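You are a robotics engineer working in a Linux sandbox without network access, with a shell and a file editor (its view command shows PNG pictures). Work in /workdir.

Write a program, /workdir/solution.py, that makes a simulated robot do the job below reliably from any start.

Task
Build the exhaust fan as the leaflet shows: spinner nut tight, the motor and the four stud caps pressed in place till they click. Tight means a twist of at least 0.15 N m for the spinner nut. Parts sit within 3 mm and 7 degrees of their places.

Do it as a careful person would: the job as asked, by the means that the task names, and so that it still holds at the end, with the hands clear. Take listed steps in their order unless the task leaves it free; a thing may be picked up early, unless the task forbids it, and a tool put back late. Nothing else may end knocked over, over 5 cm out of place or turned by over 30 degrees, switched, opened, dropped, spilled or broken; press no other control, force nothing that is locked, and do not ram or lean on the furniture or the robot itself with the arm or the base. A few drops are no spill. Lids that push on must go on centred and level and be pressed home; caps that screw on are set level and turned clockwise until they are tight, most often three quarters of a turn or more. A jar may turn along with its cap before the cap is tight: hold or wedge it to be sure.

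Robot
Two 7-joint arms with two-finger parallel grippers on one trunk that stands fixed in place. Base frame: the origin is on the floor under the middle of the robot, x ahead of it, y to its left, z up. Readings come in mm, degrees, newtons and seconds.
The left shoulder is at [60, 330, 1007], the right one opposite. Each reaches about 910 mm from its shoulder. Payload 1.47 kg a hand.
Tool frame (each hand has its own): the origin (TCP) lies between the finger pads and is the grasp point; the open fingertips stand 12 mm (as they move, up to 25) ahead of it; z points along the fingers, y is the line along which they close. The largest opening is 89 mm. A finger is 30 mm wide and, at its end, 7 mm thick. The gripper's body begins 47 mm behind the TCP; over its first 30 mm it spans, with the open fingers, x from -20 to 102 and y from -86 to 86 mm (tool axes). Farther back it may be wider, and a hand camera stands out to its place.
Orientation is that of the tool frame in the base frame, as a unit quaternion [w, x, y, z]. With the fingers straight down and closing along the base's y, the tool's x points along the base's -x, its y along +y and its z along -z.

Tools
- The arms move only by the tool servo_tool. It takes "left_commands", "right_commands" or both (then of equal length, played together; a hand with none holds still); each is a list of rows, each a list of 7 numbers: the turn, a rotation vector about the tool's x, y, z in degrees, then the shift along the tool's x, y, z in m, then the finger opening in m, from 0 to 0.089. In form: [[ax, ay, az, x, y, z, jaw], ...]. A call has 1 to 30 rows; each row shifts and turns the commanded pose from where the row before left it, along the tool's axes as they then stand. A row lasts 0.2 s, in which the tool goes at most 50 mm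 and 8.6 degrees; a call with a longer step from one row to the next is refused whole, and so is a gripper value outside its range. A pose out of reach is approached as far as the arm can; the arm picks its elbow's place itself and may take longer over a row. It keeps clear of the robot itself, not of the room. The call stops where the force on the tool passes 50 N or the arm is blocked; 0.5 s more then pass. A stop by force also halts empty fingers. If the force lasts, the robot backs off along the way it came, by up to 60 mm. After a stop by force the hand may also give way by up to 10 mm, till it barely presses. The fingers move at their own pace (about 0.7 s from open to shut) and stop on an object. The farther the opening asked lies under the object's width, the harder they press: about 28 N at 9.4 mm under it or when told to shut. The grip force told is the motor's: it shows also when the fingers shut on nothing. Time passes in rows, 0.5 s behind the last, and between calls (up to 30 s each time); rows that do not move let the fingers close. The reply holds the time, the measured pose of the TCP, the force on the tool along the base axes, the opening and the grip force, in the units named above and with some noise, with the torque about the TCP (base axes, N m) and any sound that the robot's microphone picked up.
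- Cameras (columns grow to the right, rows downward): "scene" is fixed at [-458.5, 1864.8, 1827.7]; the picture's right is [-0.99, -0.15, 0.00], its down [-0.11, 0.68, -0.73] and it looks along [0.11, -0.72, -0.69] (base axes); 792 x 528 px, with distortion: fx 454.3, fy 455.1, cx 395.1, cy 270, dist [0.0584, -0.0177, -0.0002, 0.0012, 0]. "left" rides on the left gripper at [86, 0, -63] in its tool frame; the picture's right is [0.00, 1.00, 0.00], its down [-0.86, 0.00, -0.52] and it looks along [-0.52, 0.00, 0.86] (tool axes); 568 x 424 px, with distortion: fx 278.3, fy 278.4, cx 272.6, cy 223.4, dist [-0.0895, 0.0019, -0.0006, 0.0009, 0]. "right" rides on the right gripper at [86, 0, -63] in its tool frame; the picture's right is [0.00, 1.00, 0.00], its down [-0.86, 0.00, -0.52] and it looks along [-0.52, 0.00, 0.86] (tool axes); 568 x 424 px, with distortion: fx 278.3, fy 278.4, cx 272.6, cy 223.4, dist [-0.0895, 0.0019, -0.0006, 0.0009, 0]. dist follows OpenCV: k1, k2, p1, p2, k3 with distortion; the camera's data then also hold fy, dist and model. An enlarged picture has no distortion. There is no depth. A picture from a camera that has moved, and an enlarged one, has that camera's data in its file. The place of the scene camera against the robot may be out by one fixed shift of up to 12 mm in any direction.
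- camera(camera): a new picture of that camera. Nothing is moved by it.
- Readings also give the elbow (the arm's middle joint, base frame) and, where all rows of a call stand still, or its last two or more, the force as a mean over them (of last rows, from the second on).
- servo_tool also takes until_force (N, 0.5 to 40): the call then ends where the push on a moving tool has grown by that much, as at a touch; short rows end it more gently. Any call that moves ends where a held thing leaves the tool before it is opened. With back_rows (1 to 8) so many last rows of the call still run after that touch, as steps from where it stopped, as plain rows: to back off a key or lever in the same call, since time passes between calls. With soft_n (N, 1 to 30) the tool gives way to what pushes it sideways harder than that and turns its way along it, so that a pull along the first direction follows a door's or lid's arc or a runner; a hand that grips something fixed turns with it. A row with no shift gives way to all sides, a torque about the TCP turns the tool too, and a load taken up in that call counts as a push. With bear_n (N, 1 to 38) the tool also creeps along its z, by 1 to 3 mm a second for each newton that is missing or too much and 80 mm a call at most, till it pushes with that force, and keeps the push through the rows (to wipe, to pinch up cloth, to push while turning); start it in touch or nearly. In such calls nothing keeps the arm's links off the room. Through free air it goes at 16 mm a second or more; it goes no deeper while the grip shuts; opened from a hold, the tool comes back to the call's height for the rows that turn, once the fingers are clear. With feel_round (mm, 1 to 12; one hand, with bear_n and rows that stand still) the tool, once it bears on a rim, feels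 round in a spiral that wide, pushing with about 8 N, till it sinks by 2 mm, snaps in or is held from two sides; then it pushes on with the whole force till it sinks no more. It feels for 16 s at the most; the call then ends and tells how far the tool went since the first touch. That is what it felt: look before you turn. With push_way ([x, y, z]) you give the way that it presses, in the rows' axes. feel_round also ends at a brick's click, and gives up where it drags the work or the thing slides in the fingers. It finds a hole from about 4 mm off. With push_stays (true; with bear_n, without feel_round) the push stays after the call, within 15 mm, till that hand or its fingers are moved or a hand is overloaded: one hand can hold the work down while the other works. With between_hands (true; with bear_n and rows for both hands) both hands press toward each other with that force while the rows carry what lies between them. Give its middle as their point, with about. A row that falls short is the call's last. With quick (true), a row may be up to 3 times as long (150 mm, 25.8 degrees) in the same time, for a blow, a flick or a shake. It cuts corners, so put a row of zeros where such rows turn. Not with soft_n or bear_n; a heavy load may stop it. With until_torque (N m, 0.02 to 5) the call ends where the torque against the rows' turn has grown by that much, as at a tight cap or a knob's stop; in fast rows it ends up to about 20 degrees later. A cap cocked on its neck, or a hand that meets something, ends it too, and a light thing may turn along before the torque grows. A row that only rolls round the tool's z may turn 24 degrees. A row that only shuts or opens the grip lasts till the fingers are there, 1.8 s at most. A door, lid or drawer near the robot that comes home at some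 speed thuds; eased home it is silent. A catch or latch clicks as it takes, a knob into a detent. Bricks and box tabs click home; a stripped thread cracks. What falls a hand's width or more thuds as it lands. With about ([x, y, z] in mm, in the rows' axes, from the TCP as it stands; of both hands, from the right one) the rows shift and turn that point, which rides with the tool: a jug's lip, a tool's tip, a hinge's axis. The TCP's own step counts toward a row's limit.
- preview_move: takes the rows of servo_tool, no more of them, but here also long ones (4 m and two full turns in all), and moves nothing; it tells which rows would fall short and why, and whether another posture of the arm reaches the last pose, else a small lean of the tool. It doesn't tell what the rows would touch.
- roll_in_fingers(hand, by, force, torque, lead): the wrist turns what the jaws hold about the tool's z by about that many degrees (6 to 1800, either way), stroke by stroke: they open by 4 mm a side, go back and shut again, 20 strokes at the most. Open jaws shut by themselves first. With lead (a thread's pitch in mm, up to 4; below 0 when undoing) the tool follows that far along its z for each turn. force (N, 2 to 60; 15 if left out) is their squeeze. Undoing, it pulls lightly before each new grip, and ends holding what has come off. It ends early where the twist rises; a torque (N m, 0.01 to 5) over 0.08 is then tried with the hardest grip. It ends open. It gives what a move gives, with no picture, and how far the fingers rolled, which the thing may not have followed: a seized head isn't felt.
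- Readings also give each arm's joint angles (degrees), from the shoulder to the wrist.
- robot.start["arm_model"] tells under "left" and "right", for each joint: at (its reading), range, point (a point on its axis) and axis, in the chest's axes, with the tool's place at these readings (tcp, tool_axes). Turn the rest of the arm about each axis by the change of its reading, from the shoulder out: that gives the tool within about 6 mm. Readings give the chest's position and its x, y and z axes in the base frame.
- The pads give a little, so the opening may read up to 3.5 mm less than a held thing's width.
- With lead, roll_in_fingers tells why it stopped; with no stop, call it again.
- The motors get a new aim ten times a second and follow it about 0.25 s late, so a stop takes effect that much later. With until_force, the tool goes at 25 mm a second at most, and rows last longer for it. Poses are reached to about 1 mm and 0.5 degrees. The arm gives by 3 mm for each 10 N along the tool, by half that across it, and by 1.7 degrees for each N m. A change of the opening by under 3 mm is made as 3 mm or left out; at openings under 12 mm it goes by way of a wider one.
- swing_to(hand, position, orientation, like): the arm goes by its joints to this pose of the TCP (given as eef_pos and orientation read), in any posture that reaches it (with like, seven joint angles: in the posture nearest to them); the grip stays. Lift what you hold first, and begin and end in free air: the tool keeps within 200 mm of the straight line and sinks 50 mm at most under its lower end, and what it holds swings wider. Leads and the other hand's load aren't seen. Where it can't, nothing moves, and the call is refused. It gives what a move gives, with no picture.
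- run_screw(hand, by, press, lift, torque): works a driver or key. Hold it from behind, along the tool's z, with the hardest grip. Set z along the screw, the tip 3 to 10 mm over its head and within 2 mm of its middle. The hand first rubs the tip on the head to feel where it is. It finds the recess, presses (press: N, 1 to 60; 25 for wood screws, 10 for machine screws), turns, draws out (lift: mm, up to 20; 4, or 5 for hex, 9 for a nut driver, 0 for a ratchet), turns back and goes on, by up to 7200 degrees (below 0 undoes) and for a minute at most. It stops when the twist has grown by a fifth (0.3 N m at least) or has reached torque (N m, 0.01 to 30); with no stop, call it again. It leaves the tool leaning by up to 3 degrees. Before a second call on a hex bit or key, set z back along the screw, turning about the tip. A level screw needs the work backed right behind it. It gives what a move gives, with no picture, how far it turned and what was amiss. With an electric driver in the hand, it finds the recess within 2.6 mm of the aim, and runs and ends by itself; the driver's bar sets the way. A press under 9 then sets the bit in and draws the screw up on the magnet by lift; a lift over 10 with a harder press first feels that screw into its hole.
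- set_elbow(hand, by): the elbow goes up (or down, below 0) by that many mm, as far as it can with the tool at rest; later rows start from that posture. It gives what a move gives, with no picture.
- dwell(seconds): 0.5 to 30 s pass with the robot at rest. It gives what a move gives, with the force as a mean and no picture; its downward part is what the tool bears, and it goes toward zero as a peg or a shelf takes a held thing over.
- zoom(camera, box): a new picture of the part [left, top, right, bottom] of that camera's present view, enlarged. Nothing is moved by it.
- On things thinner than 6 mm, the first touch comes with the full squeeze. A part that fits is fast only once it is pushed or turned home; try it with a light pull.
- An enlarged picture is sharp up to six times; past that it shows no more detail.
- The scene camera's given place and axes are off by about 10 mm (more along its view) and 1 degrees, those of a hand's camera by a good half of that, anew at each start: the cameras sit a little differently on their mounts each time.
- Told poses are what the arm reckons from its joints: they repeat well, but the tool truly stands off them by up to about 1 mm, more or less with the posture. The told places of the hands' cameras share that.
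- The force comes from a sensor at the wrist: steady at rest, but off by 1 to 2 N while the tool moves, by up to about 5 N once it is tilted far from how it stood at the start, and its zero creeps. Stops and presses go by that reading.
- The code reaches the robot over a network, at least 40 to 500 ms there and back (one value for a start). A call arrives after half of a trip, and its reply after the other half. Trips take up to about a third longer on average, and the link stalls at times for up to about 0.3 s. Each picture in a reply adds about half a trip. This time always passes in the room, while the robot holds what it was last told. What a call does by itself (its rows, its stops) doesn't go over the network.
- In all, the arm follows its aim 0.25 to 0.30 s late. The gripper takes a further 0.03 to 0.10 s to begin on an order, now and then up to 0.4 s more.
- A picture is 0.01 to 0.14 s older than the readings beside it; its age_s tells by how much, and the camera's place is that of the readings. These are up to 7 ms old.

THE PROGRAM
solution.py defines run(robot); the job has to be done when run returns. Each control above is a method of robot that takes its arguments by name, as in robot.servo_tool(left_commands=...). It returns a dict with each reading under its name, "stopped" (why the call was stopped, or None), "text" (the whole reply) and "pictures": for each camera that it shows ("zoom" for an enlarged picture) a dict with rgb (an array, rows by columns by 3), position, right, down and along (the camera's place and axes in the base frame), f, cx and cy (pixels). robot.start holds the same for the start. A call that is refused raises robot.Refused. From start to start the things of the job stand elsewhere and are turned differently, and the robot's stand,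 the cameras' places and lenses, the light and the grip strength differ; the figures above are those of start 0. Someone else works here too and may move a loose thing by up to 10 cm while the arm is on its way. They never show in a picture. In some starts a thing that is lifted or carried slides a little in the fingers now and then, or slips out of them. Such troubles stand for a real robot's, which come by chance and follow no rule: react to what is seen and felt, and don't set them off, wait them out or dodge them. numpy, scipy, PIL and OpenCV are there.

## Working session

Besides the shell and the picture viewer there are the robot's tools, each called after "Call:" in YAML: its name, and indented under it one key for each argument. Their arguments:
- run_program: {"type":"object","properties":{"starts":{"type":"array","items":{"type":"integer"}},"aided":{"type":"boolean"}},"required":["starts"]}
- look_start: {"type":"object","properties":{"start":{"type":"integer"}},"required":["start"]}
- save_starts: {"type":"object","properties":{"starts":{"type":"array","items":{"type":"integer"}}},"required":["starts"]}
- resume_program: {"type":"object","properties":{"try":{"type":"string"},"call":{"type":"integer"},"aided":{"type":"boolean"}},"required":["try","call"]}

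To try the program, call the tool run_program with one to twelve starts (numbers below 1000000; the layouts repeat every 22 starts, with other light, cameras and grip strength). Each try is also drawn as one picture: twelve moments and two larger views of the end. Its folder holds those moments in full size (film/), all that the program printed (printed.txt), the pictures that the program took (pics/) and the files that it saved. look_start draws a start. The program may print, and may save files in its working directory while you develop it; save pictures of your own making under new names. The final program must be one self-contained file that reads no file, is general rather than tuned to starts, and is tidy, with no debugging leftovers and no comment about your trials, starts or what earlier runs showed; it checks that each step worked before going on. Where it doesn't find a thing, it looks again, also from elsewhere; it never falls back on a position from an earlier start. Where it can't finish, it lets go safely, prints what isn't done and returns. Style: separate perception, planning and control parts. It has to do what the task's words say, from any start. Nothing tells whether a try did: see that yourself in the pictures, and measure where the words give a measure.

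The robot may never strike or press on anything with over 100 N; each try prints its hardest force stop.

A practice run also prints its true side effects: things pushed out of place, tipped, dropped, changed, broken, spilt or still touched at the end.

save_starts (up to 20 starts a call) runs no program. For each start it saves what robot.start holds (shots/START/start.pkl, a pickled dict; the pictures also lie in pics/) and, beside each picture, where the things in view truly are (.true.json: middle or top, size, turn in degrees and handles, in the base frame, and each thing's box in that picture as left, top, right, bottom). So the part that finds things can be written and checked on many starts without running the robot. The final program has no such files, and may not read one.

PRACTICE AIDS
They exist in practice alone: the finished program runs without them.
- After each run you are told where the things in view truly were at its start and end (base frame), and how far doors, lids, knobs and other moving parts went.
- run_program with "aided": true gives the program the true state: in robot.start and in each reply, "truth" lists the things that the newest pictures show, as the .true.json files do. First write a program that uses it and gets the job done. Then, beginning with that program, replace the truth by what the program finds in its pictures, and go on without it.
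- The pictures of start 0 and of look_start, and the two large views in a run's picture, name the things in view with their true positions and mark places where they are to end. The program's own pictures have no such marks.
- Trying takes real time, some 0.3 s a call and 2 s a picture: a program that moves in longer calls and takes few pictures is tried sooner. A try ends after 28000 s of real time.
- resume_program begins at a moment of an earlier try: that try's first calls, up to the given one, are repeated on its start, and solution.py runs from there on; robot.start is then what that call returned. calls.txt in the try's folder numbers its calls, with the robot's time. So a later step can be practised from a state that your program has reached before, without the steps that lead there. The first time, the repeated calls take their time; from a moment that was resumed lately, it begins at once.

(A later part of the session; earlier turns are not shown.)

Call:
run_program:
  starts: [39620,100012,100013,100014,100015,100016,100017,100018,100019,100020,100021,100022]

```text
start 39620: the program ran to its end; ended at 975 s after 587 calls; force stops 0; side effects: none; picture: runs/049_start39620/film.png
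truly, at the start (base frame, mm): exhaust fan frame middle [696.0, 70.0, 762.0], turned -88.0 degrees; blade hub middle [788.0, -255.0, 755.0], turned -94.0 degrees; orange fan vane middle [604.0, -144.0, 753.0], turned -94.0 degrees; orange fan vane middle [597.0, -244.0, 753.0], turned -94.0 degrees; orange fan vane middle [666.0, -149.0, 753.0], turned -94.0 degrees; orange fan vane middle [659.0, -248.0, 753.0], turned -94.0 degrees; orange fan vane middle [728.0, -153.0, 753.0], turned -94.0 degrees; wire guard middle [740.0, 326.0, 776.0], turned -93.0 degrees; square motor middle [796.0, -149.0, 772.0], turned -94.0 degrees; spinner nut middle [721.0, -250.0, 753.0], turned -94.0 degrees; stud cap middle [612.0, 407.0, 751.0], turned -93.0 degrees; stud cap middle [610.0, 357.0, 751.0], turned -93.0 degrees; stud cap middle [607.0, 307.0, 751.0], turned -93.0 degrees; stud cap middle [605.0, 258.0, 751.0], turned -93.0 degrees; vane tray middle [700.0, -200.0, 747.0], turned -94.0 degrees; guard tray middle [709.0, 328.0, 746.0], turned -93.0 degrees
truly, at the end (base frame, mm): exhaust fan frame middle [697.0, 72.0, 762.0], turned -88.0 degrees; blade hub middle [697.0, 72.0, 780.0], turned -89.0 degrees; orange fan vane middle [697.0, 29.0, 782.0], turned -89.0 degrees; orange fan vane middle [721.0, 107.0, 782.0], turned 55.0 degrees; orange fan vane middle [738.0, 59.0, 782.0], turned -17.0 degrees; orange fan vane middle [656.0, 58.0, 782.0], turned -161.0 degrees; orange fan vane middle [671.0, 106.0, 782.0], turned 127.0 degrees; wire guard middle [697.0, 72.0, 798.0], turned -88.0 degrees; square motor middle [697.0, 72.0, 772.0], turned -88.0 degrees; spinner nut middle [697.0, 72.0, 800.0], turned -82.0 degrees; stud cap middle [623.0, -8.0, 776.0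], turned -61.0 degrees; stud cap middle [617.0, 146.0, 776.0], turned -102.0 degrees; stud cap middle [776.0, -2.0, 776.0], turned -141.0 degrees; stud cap middle [771.0, 152.0, 776.0], turned -54.0 degrees; guard tray middle [709.0, 328.0, 746.0], turned -93.0 degrees; vane tray middle [700.0, -200.0, 747.0], turned -94.0 degrees
The fan is built.

start 100012: the program ran to its end; ended at 980 s after 630 calls; force stops 0; side effects: none; picture: runs/049_start100012/film.png
truly, at the start (base frame, mm): exhaust fan frame middle [702.0, 104.0, 762.0], turned -87.0 degrees; blade hub middle [772.0, -217.0, 755.0], turned -99.0 degrees; orange fan vane middle [598.0, -91.0, 753.0], turned -99.0 degrees; orange fan vane middle [582.0, -190.0, 753.0], turned -99.0 degrees; orange fan vane middle [659.0, -101.0, 753.0], turned -99.0 degrees; orange fan vane middle [643.0, -200.0, 753.0], turned -99.0 degrees; orange fan vane middle [720.0, -111.0, 753.0], turned -99.0 degrees; wire guard middle [723.0, 374.0, 776.0], turned -90.0 degrees; square motor middle [789.0, -112.0, 772.0], turned -99.0 degrees; spinner nut middle [705.0, -206.0, 753.0], turned -99.0 degrees; stud cap middle [591.0, 449.0, 751.0], turned -90.0 degrees; stud cap middle [591.0, 399.0, 751.0], turned -90.0 degrees; stud cap middle [591.0, 349.0, 751.0], turned -90.0 degrees; stud cap middle [591.0, 299.0, 751.0], turned -90.0 degrees; guard tray middle [691.0, 374.0, 746.0], turned -90.0 degrees; vane tray middle [689.0, -155.0, 747.0], turned -99.0 degrees
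truly, at the end (base frame, mm): exhaust fan frame middle [701.0, 104.0, 762.0], turned -87.0 degrees; blade hub middle [702.0, 104.0, 780.0], turned -88.0 degrees; orange fan vane middle [703.0, 61.0, 782.0], turned -88.0 degrees; orange fan vane middle [743.0, 92.0, 782.0], turned -16.0 degrees; orange fan vane middle [726.0, 140.0, 782.0], turned 56.0 degrees; orange fan vane middle [675.0, 138.0, 782.0], turned 128.0 degrees; orange fan vane middle [661.0, 90.0, 782.0], turned -160.0 degrees; wire guard middle [702.0, 104.0, 798.0], turned -87.0 degrees; square motor middle [701.0, 104.0, 772.0], turned -87.0 degrees; spinner nut middle [701.0, 104.0, 800.0], turned -82.0 degrees; stud cap middle [628.0, 23.0, 776.0], turned -73.0 degrees; stud cap middle [621.0, 177.0, 776.0], turned -115.0 degrees; stud cap middle [782.0, 31.0, 776.0], turned -128.0 degrees; stud cap middle [775.0, 185.0, 776.0], turned -50.0 degrees; guard tray middle [691.0, 374.0, 746.0], turned -90.0 degrees; vane tray middle [689.0, -155.0, 747.0], turned -99.0 degrees
Looking again: the hub is not seen where it should be.
The fan is built.

start 100013: the program ran to its end; ended at 1074 s after 724 calls; force stops 0; side effects: none; picture: runs/049_start100013/film.png
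truly, at the start (base frame, mm): exhaust fan frame middle [717.0, 116.0, 762.0], turned -101.0 degrees; blade hub middle [799.0, -199.0, 755.0], turned -91.0 degrees; orange fan vane middle [608.0, -101.0, 753.0], turned -91.0 degrees; orange fan vane middle [607.0, -201.0, 753.0], turned -91.0 degrees; orange fan vane middle [670.0, -102.0, 753.0], turned -91.0 degrees; orange fan vane middle [669.0, -202.0, 753.0], turned -91.0 degrees; orange fan vane middle [732.0, -102.0, 753.0], turned -91.0 degrees; wire guard middle [722.0, 375.0, 776.0], turned -90.0 degrees; square motor middle [800.0, -93.0, 772.0], turned -91.0 degrees; spinner nut middle [731.0, -199.0, 753.0], turned -91.0 degrees; stud cap middle [590.0, 450.0, 751.0], turned -90.0 degrees; stud cap middle [590.0, 400.0, 751.0], turned -90.0 degrees; stud cap middle [590.0, 350.0, 751.0], turned -90.0 degrees; stud cap middle [590.0, 300.0, 751.0], turned -90.0 degrees; vane tray middle [707.0, -150.0, 747.0], turned -91.0 degrees; guard tray middle [690.0, 375.0, 746.0], turned -90.0 degrees
truly, at the end (base frame, mm): exhaust fan frame middle [716.0, 116.0, 762.0], turned -101.0 degrees; blade hub middle [716.0, 116.0, 780.0], turned -102.0 degrees; orange fan vane middle [707.0, 74.0, 782.0], turned -102.0 degrees; orange fan vane middle [748.0, 145.0, 782.0], turned 42.0 degrees; orange fan vane middle [753.0, 95.0, 782.0], turned -30.0 degrees; orange fan vane middle [674.0, 112.0, 782.0], turned -174.0 degrees; orange fan vane middle [699.0, 156.0, 782.0], turned 114.0 degrees; wire guard middle [716.0, 116.0, 798.0], turned -101.0 degrees; square motor middle [716.0, 116.0, 772.0], turned -101.0 degrees; spinner nut middle [716.0, 116.0, 800.0], turned -88.0 degrees; stud cap middle [626.0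, 55.0, 776.0], turned -87.0 degrees; stud cap middle [655.0, 207.0, 776.0], turned -126.0 degrees; stud cap middle [777.0, 26.0, 776.0], turned -132.0 degrees; stud cap middle [806.0, 177.0, 776.0], turned -68.0 degrees; guard tray middle [690.0, 375.0, 746.0], turned -90.0 degrees; vane tray middle [707.0, -150.0, 747.0], turned -90.0 degrees
Looking again: the right hand did not get there: stopped in row 8 (right hand): the held thing left the tool; the commanded pose is now the measured one.
Looking again: the motor lay awkwardly and was set down anew.
Looking again: the spinner nut is not seen where it should be.
The fan is built.

start 100014: the program ran to its end; ended at 951 s after 612 calls; force stops 0; side effects: none; picture: runs/049_start100014/film.png
truly, at the start (base frame, mm): exhaust fan frame middle [740.0, 67.0, 762.0], turned -82.0 degrees; blade hub middle [777.0, -252.0, 755.0], turned -93.0 degrees; orange fan vane middle [591.0, -145.0, 753.0], turned -93.0 degrees; orange fan vane middle [585.0, -245.0, 753.0], turned -93.0 degrees; orange fan vane middle [653.0, -148.0, 753.0], turned -93.0 degrees; orange fan vane middle [647.0, -248.0, 753.0], turned -93.0 degrees; orange fan vane middle [715.0, -152.0, 753.0], turned -93.0 degrees; wire guard middle [736.0, 326.0, 776.0], turned -88.0 degrees; square motor middle [783.0, -146.0, 772.0], turned -93.0 degrees; spinner nut middle [709.0, -248.0, 753.0], turned -93.0 degrees; stud cap middle [602.0, 397.0, 751.0], turned -88.0 degrees; stud cap middle [603.0, 347.0, 751.0], turned -88.0 degrees; stud cap middle [605.0, 297.0, 751.0], turned -88.0 degrees; stud cap middle [606.0, 247.0, 751.0], turned -88.0 degrees; vane tray middle [688.0, -199.0, 747.0], turned -93.0 degrees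; guard tray middle [704.0, 325.0, 746.0], turned -88.0 degrees
truly, at the end (base frame, mm): exhaust fan frame middle [697.0, 80.0, 762.0], turned -82.0 degrees; blade hub middle [697.0, 80.0, 780.0], turned -79.0 degrees; orange fan vane middle [705.0, 38.0, 782.0], turned -79.0 degrees; orange fan vane middle [715.0, 119.0, 782.0], turned 65.0 degrees; orange fan vane middle [740.0, 75.0, 782.0], turned -7.0 degrees; orange fan vane middle [660.0, 59.0, 782.0], turned -151.0 degrees; orange fan vane middle [666.0, 109.0, 782.0], turned 137.0 degrees; wire guard middle [698.0, 80.0, 798.0], turned -82.0 degrees; square motor middle [697.0, 80.0, 772.0], turned -82.0 degrees; spinner nut middle [697.0, 80.0, 800.0], turned -59.0 degrees; stud cap middle [610.0, 145.0, 776.0], turned -128.0 degrees; stud cap middle [784.0, 15.0, 776.0], turned -127.0 degrees; stud cap middle [762.0, 167.0, 776.0], turned -49.0 degrees; stud cap middle [632.0, -7.0, 776.0], turned -36.0 degrees; guard tray middle [704.0, 325.0, 746.0], turned -88.0 degrees; vane tray middle [688.0, -199.0, 747.0], turned -93.0 degrees
The fan is built.

start 100015: the program ran to its end; ended at 1087 s after 661 calls; force stops 0; side effects: none; picture: runs/049_start100015/film.png
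truly, at the start (base frame, mm): exhaust fan frame middle [704.0, 83.0, 762.0], turned -88.0 degrees; blade hub middle [796.0, -255.0, 755.0], turned -93.0 degrees; orange fan vane middle [609.0, -148.0, 753.0], turned -93.0 degrees; orange fan vane middle [604.0, -248.0, 753.0], turned -93.0 degrees; orange fan vane middle [671.0, -151.0, 753.0], turned -93.0 degrees; orange fan vane middle [666.0, -251.0, 753.0], turned -93.0 degrees; orange fan vane middle [733.0, -155.0, 753.0], turned -93.0 degrees; wire guard middle [722.0, 325.0, 776.0], turned -90.0 degrees; square motor middle [801.0, -149.0, 772.0], turned -93.0 degrees; spinner nut middle [728.0, -251.0, 753.0], turned -93.0 degrees; stud cap middle [590.0, 400.0, 751.0], turned -90.0 degrees; stud cap middle [590.0, 350.0, 751.0], turned -90.0 degrees; stud cap middle [590.0, 300.0, 751.0], turned -90.0 degrees; stud cap middle [590.0, 250.0, 751.0], turned -90.0 degrees; guard tray middle [690.0, 325.0, 746.0], turned -90.0 degrees
truly, at the end (base frame, mm): exhaust fan frame middle [704.0, 83.0, 762.0], turned -88.0 degrees; blade hub middle [705.0, 83.0, 780.0], turned -90.0 degrees; orange fan vane middle [704.0, 40.0, 782.0], turned -90.0 degrees; orange fan vane middle [730.0, 118.0, 782.0], turned 54.0 degrees; orange fan vane middle [745.0, 70.0, 782.0], turned -18.0 degrees; orange fan vane middle [664.0, 70.0, 782.0], turned -162.0 degrees; orange fan vane middle [679.0, 118.0, 782.0], turned 126.0 degrees; wire guard middle [705.0, 82.0, 798.0], turned -88.0 degrees; square motor middle [704.0, 83.0, 772.0], turned -88.0 degrees; spinner nut middle [704.0, 83.0, 800.0], turned -80.0 degrees; stud cap middle [625.0, 157.0, 776.0], turned -125.0 degrees; stud cap middle [784.0, 9.0, 776.0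], turned -130.0 degrees; stud cap middle [779.0, 163.0, 776.0], turned -54.0 degrees; stud cap middle [630.0, 3.0, 776.0], turned -53.0 degrees; guard tray middle [690.0, 325.0, 746.0], turned -90.0 degrees; vane tray middle [707.0, -202.0, 747.0], turned -93.0 degrees
Looking again: the motor is not seen where it should be.
The fan is built.

start 100016: the program ran to its end; ended at 979 s after 582 calls; force stops 0; side effects: none; picture: runs/049_start100016/film.png
truly, at the start (base frame, mm): exhaust fan frame middle [722.0, 183.0, 762.0], turned -90.0 degrees; blade hub middle [793.0, -141.0, 755.0], turned -83.0 degrees; orange fan vane middle [591.0, -67.0, 753.0], turned -83.0 degrees; orange fan vane middle [603.0, -166.0, 753.0], turned -83.0 degrees; orange fan vane middle [653.0, -60.0, 753.0], turned -83.0 degrees; orange fan vane middle [664.0, -159.0, 753.0], turned -83.0 degrees; orange fan vane middle [715.0, -53.0, 753.0], turned -83.0 degrees; wire guard middle [747.0, 428.0, 776.0], turned -88.0 degrees; square motor middle [781.0, -36.0, 772.0], turned -83.0 degrees; spinner nut middle [725.0, -149.0, 753.0], turned -83.0 degrees; stud cap middle [612.0, 497.0, 751.0], turned -88.0 degrees; stud cap middle [614.0, 447.0, 751.0], turned -88.0 degrees; stud cap middle [616.0, 397.0, 751.0], turned -88.0 degrees; stud cap middle [618.0, 347.0, 751.0], turned -88.0 degrees
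truly, at the end (base frame, mm): exhaust fan frame middle [722.0, 183.0, 762.0], turned -90.0 degrees; blade hub middle [722.0, 183.0, 780.0], turned -91.0 degrees; orange fan vane middle [721.0, 140.0, 782.0], turned -91.0 degrees; orange fan vane middle [747.0, 218.0, 782.0], turned 53.0 degrees; orange fan vane middle [762.0, 169.0, 782.0], turned -19.0 degrees; orange fan vane middle [681.0, 171.0, 782.0], turned -163.0 degrees; orange fan vane middle [697.0, 218.0, 782.0], turned 125.0 degrees; wire guard middle [722.0, 184.0, 798.0], turned -90.0 degrees; square motor middle [722.0, 183.0, 772.0], turned -90.0 degrees; spinner nut middle [722.0, 183.0, 800.0], turned -85.0 degrees; stud cap middle [644.0, 260.0, 776.0], turned -141.0 degrees; stud cap middle [798.0, 261.0, 776.0], turned -64.0 degrees; stud cap middle [799.0, 107.0, 776.0], turned -147.0 degrees; stud cap middle [645.0, 106.0, 776.0], turned -51.0 degrees; guard tray middle [715.0, 426.0, 746.0], turned -88.0 degrees; vane tray middle [697.0, -104.0, 747.0], turned -84.0 degrees
Looking again: the stud cap is not seen where it should be.
The fan is built.

start 100017: the program ran to its end; ended at 1100 s after 642 calls; force stops 0; side effects: none; picture: runs/049_start100017/film.png
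truly, at the start (base frame, mm): exhaust fan frame middle [713.0, 62.0, 762.0], turned -94.0 degrees; blade hub middle [790.0, -261.0, 755.0], turned -96.0 degrees; orange fan vane middle [611.0, -144.0, 753.0], turned -96.0 degrees; orange fan vane middle [600.0, -243.0, 753.0], turned -96.0 degrees; orange fan vane middle [672.0, -151.0, 753.0], turned -96.0 degrees; orange fan vane middle [661.0, -250.0, 753.0], turned -96.0 degrees; orange fan vane middle [734.0, -157.0, 753.0], turned -96.0 degrees; wire guard middle [729.0, 328.0, 776.0], turned -99.0 degrees; square motor middle [802.0, -155.0, 772.0], turned -96.0 degrees; spinner nut middle [723.0, -253.0, 753.0], turned -96.0 degrees; stud cap middle [611.0, 423.0, 751.0], turned -99.0 degrees; stud cap middle [603.0, 374.0, 751.0], turned -99.0 degrees; stud cap middle [595.0, 325.0, 751.0], turned -99.0 degrees; stud cap middle [587.0, 275.0, 751.0], turned -99.0 degrees; vane tray middle [704.0, -203.0, 747.0], turned -96.0 degrees; guard tray middle [698.0, 333.0, 746.0], turned -99.0 degrees
truly, at the end (base frame, mm): exhaust fan frame middle [689.0, 70.0, 762.0], turned -95.0 degrees; blade hub middle [688.0, 70.0, 780.0], turned -97.0 degrees; orange fan vane middle [683.0, 27.0, 782.0], turned -97.0 degrees; orange fan vane middle [718.0, 102.0, 782.0], turned 47.0 degrees; orange fan vane middle [727.0, 52.0, 782.0], turned -24.0 degrees; orange fan vane middle [646.0, 62.0, 782.0], turned -169.0 degrees; orange fan vane middle [667.0, 107.0, 782.0], turned 119.0 degrees; wire guard middle [688.0, 70.0, 798.0], turned -95.0 degrees; square motor middle [689.0, 70.0, 772.0], turned -95.0 degrees; spinner nut middle [689.0, 70.0, 800.0], turned -70.0 degrees; stud cap middle [618.0, 153.0,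 776.0], turned -143.0 degrees; stud cap middle [772.0, 140.0, 776.0], turned -80.0 degrees; stud cap middle [759.0, -13.0, 776.0], turned -145.0 degrees; stud cap middle [605.0, 0.0, 776.0], turned -123.0 degrees; guard tray middle [698.0, 333.0, 746.0], turned -99.0 degrees; vane tray middle [704.0, -203.0, 747.0], turned -96.0 degrees
Looking again: the stud cap is not in the fingers.
The fan is built.

start 100018: the program ran to its end; ended at 1111 s after 545 calls; force stops 0; side effects: none; picture: runs/049_start100018/film.png
truly, at the start (base frame, mm): exhaust fan frame middle [745.0, 182.0, 762.0], turned -94.0 degrees; blade hub middle [791.0, -157.0, 755.0], turned -94.0 degrees; orange fan vane middle [607.0, -47.0, 753.0], turned -94.0 degrees; orange fan vane middle [600.0, -147.0, 753.0], turned -94.0 degrees; orange fan vane middle [669.0, -52.0, 753.0], turned -94.0 degrees; orange fan vane middle [662.0, -151.0, 753.0], turned -94.0 degrees; orange fan vane middle [731.0, -56.0, 753.0], turned -94.0 degrees; wire guard middle [729.0, 428.0, 776.0], turned -92.0 degrees; square motor middle [799.0, -52.0, 772.0], turned -94.0 degrees; spinner nut middle [724.0, -152.0, 753.0], turned -94.0 degrees; stud cap middle [600.0, 507.0, 751.0], turned -92.0 degrees; stud cap middle [598.0, 457.0, 751.0], turned -92.0 degrees; stud cap middle [597.0, 407.0, 751.0], turned -92.0 degrees; stud cap middle [595.0, 357.0, 751.0], turned -92.0 degrees
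truly, at the end (base frame, mm): exhaust fan frame middle [721.0, 186.0, 762.0], turned -95.0 degrees; blade hub middle [721.0, 186.0, 780.0], turned -97.0 degrees; orange fan vane middle [716.0, 143.0, 782.0], turned -96.0 degrees; orange fan vane middle [760.0, 168.0, 782.0], turned -24.0 degrees; orange fan vane middle [750.0, 217.0, 782.0], turned 47.0 degrees; orange fan vane middle [700.0, 223.0, 782.0], turned 120.0 degrees; orange fan vane middle [679.0, 177.0, 782.0], turned -169.0 degrees; wire guard middle [722.0, 186.0, 798.0], turned -95.0 degrees; square motor middle [721.0, 186.0, 772.0], turned -95.0 degrees; spinner nut middle [721.0, 186.0, 800.0], turned -63.0 degrees; stud cap middle [638.0, 116.0, 776.0], turned -83.0 degrees; stud cap middle [651.0, 269.0, 776.0], turned -139.0 degrees; stud cap middle [804.0, 256.0, 776.0], turned -86.0 degrees; stud cap middle [791.0, 103.0, 776.0], turned -147.0 degrees; guard tray middle [697.0, 429.0, 746.0], turned -92.0 degrees; vane tray middle [703.0, -103.0, 747.0], turned -94.0 degrees
The fan is built.

start 100019: the program ran to its end; ended at 1122 s after 602 calls; force stops 0; side effects: none; picture: runs/049_start100019/film.png
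truly, at the start (base frame, mm): exhaust fan frame middle [719.0, 60.0, 762.0], turned -89.0 degrees; blade hub middle [804.0, -251.0, 755.0], turned -95.0 degrees; orange fan vane middle [621.0, -138.0, 753.0], turned -95.0 degrees; orange fan vane middle [613.0, -238.0, 753.0], turned -95.0 degrees; orange fan vane middle [683.0, -144.0, 753.0], turned -95.0 degrees; orange fan vane middle [674.0, -243.0, 753.0], turned -95.0 degrees; orange fan vane middle [745.0, -149.0, 753.0], turned -95.0 degrees; wire guard middle [736.0, 343.0, 776.0], turned -83.0 degrees; square motor middle [813.0, -145.0, 772.0], turned -95.0 degrees; spinner nut middle [736.0, -245.0, 753.0], turned -95.0 degrees; stud cap middle [596.0, 402.0, 751.0], turned -83.0 degrees; stud cap middle [602.0, 353.0, 751.0], turned -83.0 degrees; stud cap middle [608.0, 303.0, 751.0], turned -83.0 degrees; stud cap middle [614.0, 253.0, 751.0], turned -83.0 degrees; vane tray middle [716.0, -195.0, 747.0], turned -95.0 degrees
truly, at the end (base frame, mm): exhaust fan frame middle [687.0, 74.0, 762.0], turned -88.0 degrees; blade hub middle [687.0, 74.0, 780.0], turned -87.0 degrees; orange fan vane middle [690.0, 31.0, 782.0], turned -87.0 degrees; orange fan vane middle [711.0, 110.0, 782.0], turned 57.0 degrees; orange fan vane middle [729.0, 63.0, 782.0], turned -15.0 degrees; orange fan vane middle [647.0, 58.0, 782.0], turned -159.0 degrees; orange fan vane middle [660.0, 107.0, 782.0], turned 129.0 degrees; wire guard middle [687.0, 74.0, 798.0], turned -89.0 degrees; square motor middle [687.0, 74.0, 772.0], turned -88.0 degrees; spinner nut middle [687.0, 74.0, 800.0], turned -86.0 degrees; stud cap middle [766.0, -1.0, 776.0], turned -124.0 degrees; stud cap middle [762.0, 153.0, 776.0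], turned -49.0 degrees; stud cap middle [608.0, 149.0, 776.0], turned -113.0 degrees; stud cap middle [612.0, -5.0, 776.0], turned -43.0 degrees; guard tray middle [704.0, 339.0, 746.0], turned -83.0 degrees; vane tray middle [717.0, -195.0, 747.0], turned -95.0 degrees
The fan is built.

start 100020: the program ran to its end; ended at 905 s after 592 calls; force stops 0; side effects: none; picture: runs/049_start100020/film.png
truly, at the start (base frame, mm): exhaust fan frame middle [710.0, 152.0, 762.0], turned -87.0 degrees; blade hub middle [808.0, -148.0, 755.0], turned -93.0 degrees; orange fan vane middle [621.0, -41.0, 753.0], turned -93.0 degrees; orange fan vane middle [616.0, -141.0, 753.0], turned -93.0 degrees; orange fan vane middle [683.0, -45.0, 753.0], turned -93.0 degrees; orange fan vane middle [678.0, -145.0, 753.0], turned -93.0 degrees; orange fan vane middle [745.0, -48.0, 753.0], turned -93.0 degrees; wire guard middle [746.0, 437.0, 776.0], turned -85.0 degrees; square motor middle [813.0, -42.0, 772.0], turned -93.0 degrees; spinner nut middle [740.0, -145.0, 753.0], turned -93.0 degrees; stud cap middle [608.0, 499.0, 751.0], turned -85.0 degrees; stud cap middle [613.0, 449.0, 751.0], turned -85.0 degrees; stud cap middle [617.0, 399.0, 751.0], turned -85.0 degrees; stud cap middle [622.0, 349.0, 751.0], turned -85.0 degrees
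truly, at the end (base frame, mm): exhaust fan frame middle [710.0, 152.0, 762.0], turned -87.0 degrees; blade hub middle [710.0, 152.0, 780.0], turned -88.0 degrees; orange fan vane middle [711.0, 109.0, 782.0], turned -88.0 degrees; orange fan vane middle [751.0, 140.0, 782.0], turned -16.0 degrees; orange fan vane middle [734.0, 187.0, 782.0], turned 56.0 degrees; orange fan vane middle [684.0, 186.0, 782.0], turned 128.0 degrees; orange fan vane middle [669.0, 137.0, 782.0], turned -160.0 degrees; wire guard middle [710.0, 152.0, 798.0], turned -87.0 degrees; square motor middle [710.0, 152.0, 772.0], turned -87.0 degrees; spinner nut middle [710.0, 152.0, 800.0], turned -62.0 degrees; stud cap middle [637.0, 71.0, 776.0], turned -66.0 degrees; stud cap middle [628.0, 224.0, 776.0], turned -103.0 degrees; stud cap middle [791.0, 79.0, 776.0], turned -151.0 degrees; stud cap middle [782.0, 233.0, 776.0], turned -48.0 degrees; guard tray middle [715.0, 434.0, 746.0], turned -85.0 degrees; vane tray middle [716.0, -96.0, 747.0], turned -93.0 degrees
Looking again: the motor is not seen where it should be.
The fan is built.

start 100021: the program ran to its end; ended at 897 s after 563 calls; force stops 0; side effects: none; picture: runs/049_start100021/film.png
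truly, at the start (base frame, mm): exhaust fan frame middle [730.0, 132.0, 762.0], turned -88.0 degrees; blade hub middle [782.0, -193.0, 755.0], turned -90.0 degrees; orange fan vane middle [590.0, -96.0, 753.0], turned -90.0 degrees; orange fan vane middle [590.0, -196.0, 753.0], turned -90.0 degrees; orange fan vane middle [652.0, -96.0, 753.0], turned -90.0 degrees; orange fan vane middle [652.0, -196.0, 753.0], turned -90.0 degrees; orange fan vane middle [714.0, -96.0, 753.0], turned -90.0 degrees; wire guard middle [742.0, 381.0, 776.0], turned -86.0 degrees; square motor middle [782.0, -87.0, 772.0], turned -90.0 degrees; spinner nut middle [714.0, -193.0, 753.0], turned -90.0 degrees; stud cap middle [605.0, 446.0, 751.0], turned -86.0 degrees; stud cap middle [609.0, 396.0, 751.0], turned -86.0 degrees; stud cap middle [612.0, 346.0, 751.0], turned -86.0 degrees; stud cap middle [616.0, 296.0, 751.0], turned -86.0 degrees; vane tray middle [690.0, -145.0, 747.0], turned -90.0 degrees
truly, at the end (base frame, mm): exhaust fan frame middle [710.0, 136.0, 762.0], turned -88.0 degrees; blade hub middle [709.0, 136.0, 780.0], turned -90.0 degrees; orange fan vane middle [709.0, 93.0, 782.0], turned -90.0 degrees; orange fan vane middle [735.0, 170.0, 782.0], turned 54.0 degrees; orange fan vane middle [750.0, 122.0, 782.0], turned -18.0 degrees; orange fan vane middle [668.0, 123.0, 782.0], turned -162.0 degrees; orange fan vane middle [684.0, 171.0, 782.0], turned 126.0 degrees; wire guard middle [710.0, 136.0, 798.0], turned -88.0 degrees; square motor middle [710.0, 136.0, 772.0], turned -89.0 degrees; spinner nut middle [710.0, 136.0, 800.0], turned -66.0 degrees; stud cap middle [630.0, 210.0, 776.0], turned -125.0 degrees; stud cap middle [789.0, 61.0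, 776.0], turned -140.0 degrees; stud cap middle [784.0, 215.0, 776.0], turned -62.0 degrees; stud cap middle [635.0, 57.0, 776.0], turned -47.0 degrees; guard tray middle [710.0, 378.0, 746.0], turned -86.0 degrees; vane tray middle [690.0, -145.0, 747.0], turned -90.0 degrees
The fan is built.

start 100022: the program ran to its end; ended at 1081 s after 632 calls; force stops 0; side effects: none; picture: runs/049_start100022/film.png
truly, at the start (base frame, mm): exhaust fan frame middle [746.0, 90.0, 762.0], turned -91.0 degrees; blade hub middle [774.0, -278.0, 755.0], turned -106.0 degrees; orange fan vane middle [616.0, -132.0, 753.0], turned -106.0 degrees; orange fan vane middle [589.0, -229.0, 753.0], turned -106.0 degrees; orange fan vane middle [676.0, -149.0, 753.0], turned -106.0 degrees; orange fan vane middle [648.0, -245.0, 753.0], turned -106.0 degrees; orange fan vane middle [735.0, -166.0, 753.0], turned -106.0 degrees; wire guard middle [738.0, 331.0, 776.0], turned -93.0 degrees; square motor middle [803.0, -176.0, 772.0], turned -106.0 degrees; spinner nut middle [709.0, -259.0, 753.0], turned -106.0 degrees; stud cap middle [609.0, 412.0, 751.0], turned -93.0 degrees; stud cap middle [607.0, 362.0, 751.0], turned -93.0 degrees; stud cap middle [605.0, 312.0, 751.0], turned -93.0 degrees; stud cap middle [602.0, 262.0, 751.0], turned -93.0 degrees; vane tray middle [699.0, -206.0, 747.0], turned -106.0 degrees
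truly, at the end (base frame, mm): exhaust fan frame middle [708.0, 99.0, 762.0], turned -90.0 degrees; blade hub middle [707.0, 99.0, 780.0], turned -88.0 degrees; orange fan vane middle [708.0, 56.0, 782.0], turned -88.0 degrees; orange fan vane middle [749.0, 87.0, 782.0], turned -16.0 degrees; orange fan vane middle [732.0, 134.0, 782.0], turned 56.0 degrees; orange fan vane middle [681.0, 133.0, 782.0], turned 128.0 degrees; orange fan vane middle [667.0, 85.0, 782.0], turned -160.0 degrees; wire guard middle [708.0, 99.0, 798.0], turned -90.0 degrees; square motor middle [708.0, 99.0, 772.0], turned -90.0 degrees; spinner nut middle [708.0, 99.0, 800.0], turned -62.0 degrees; stud cap middle [631.0, 22.0, 776.0], turned -68.0 degrees; stud cap middle [631.0, 176.0, 776.0], turned -118.0 degrees; stud cap middle [785.0, 22.0, 776.0], turned -127.0 degrees; stud cap middle [785.0, 176.0, 776.0], turned -46.0 degrees; guard tray middle [706.0, 332.0, 746.0], turned -93.0 degrees; vane tray middle [699.0, -207.0, 747.0], turned -106.0 degrees
Looking again: the motor is not seen where it should be.
The fan is built.
```

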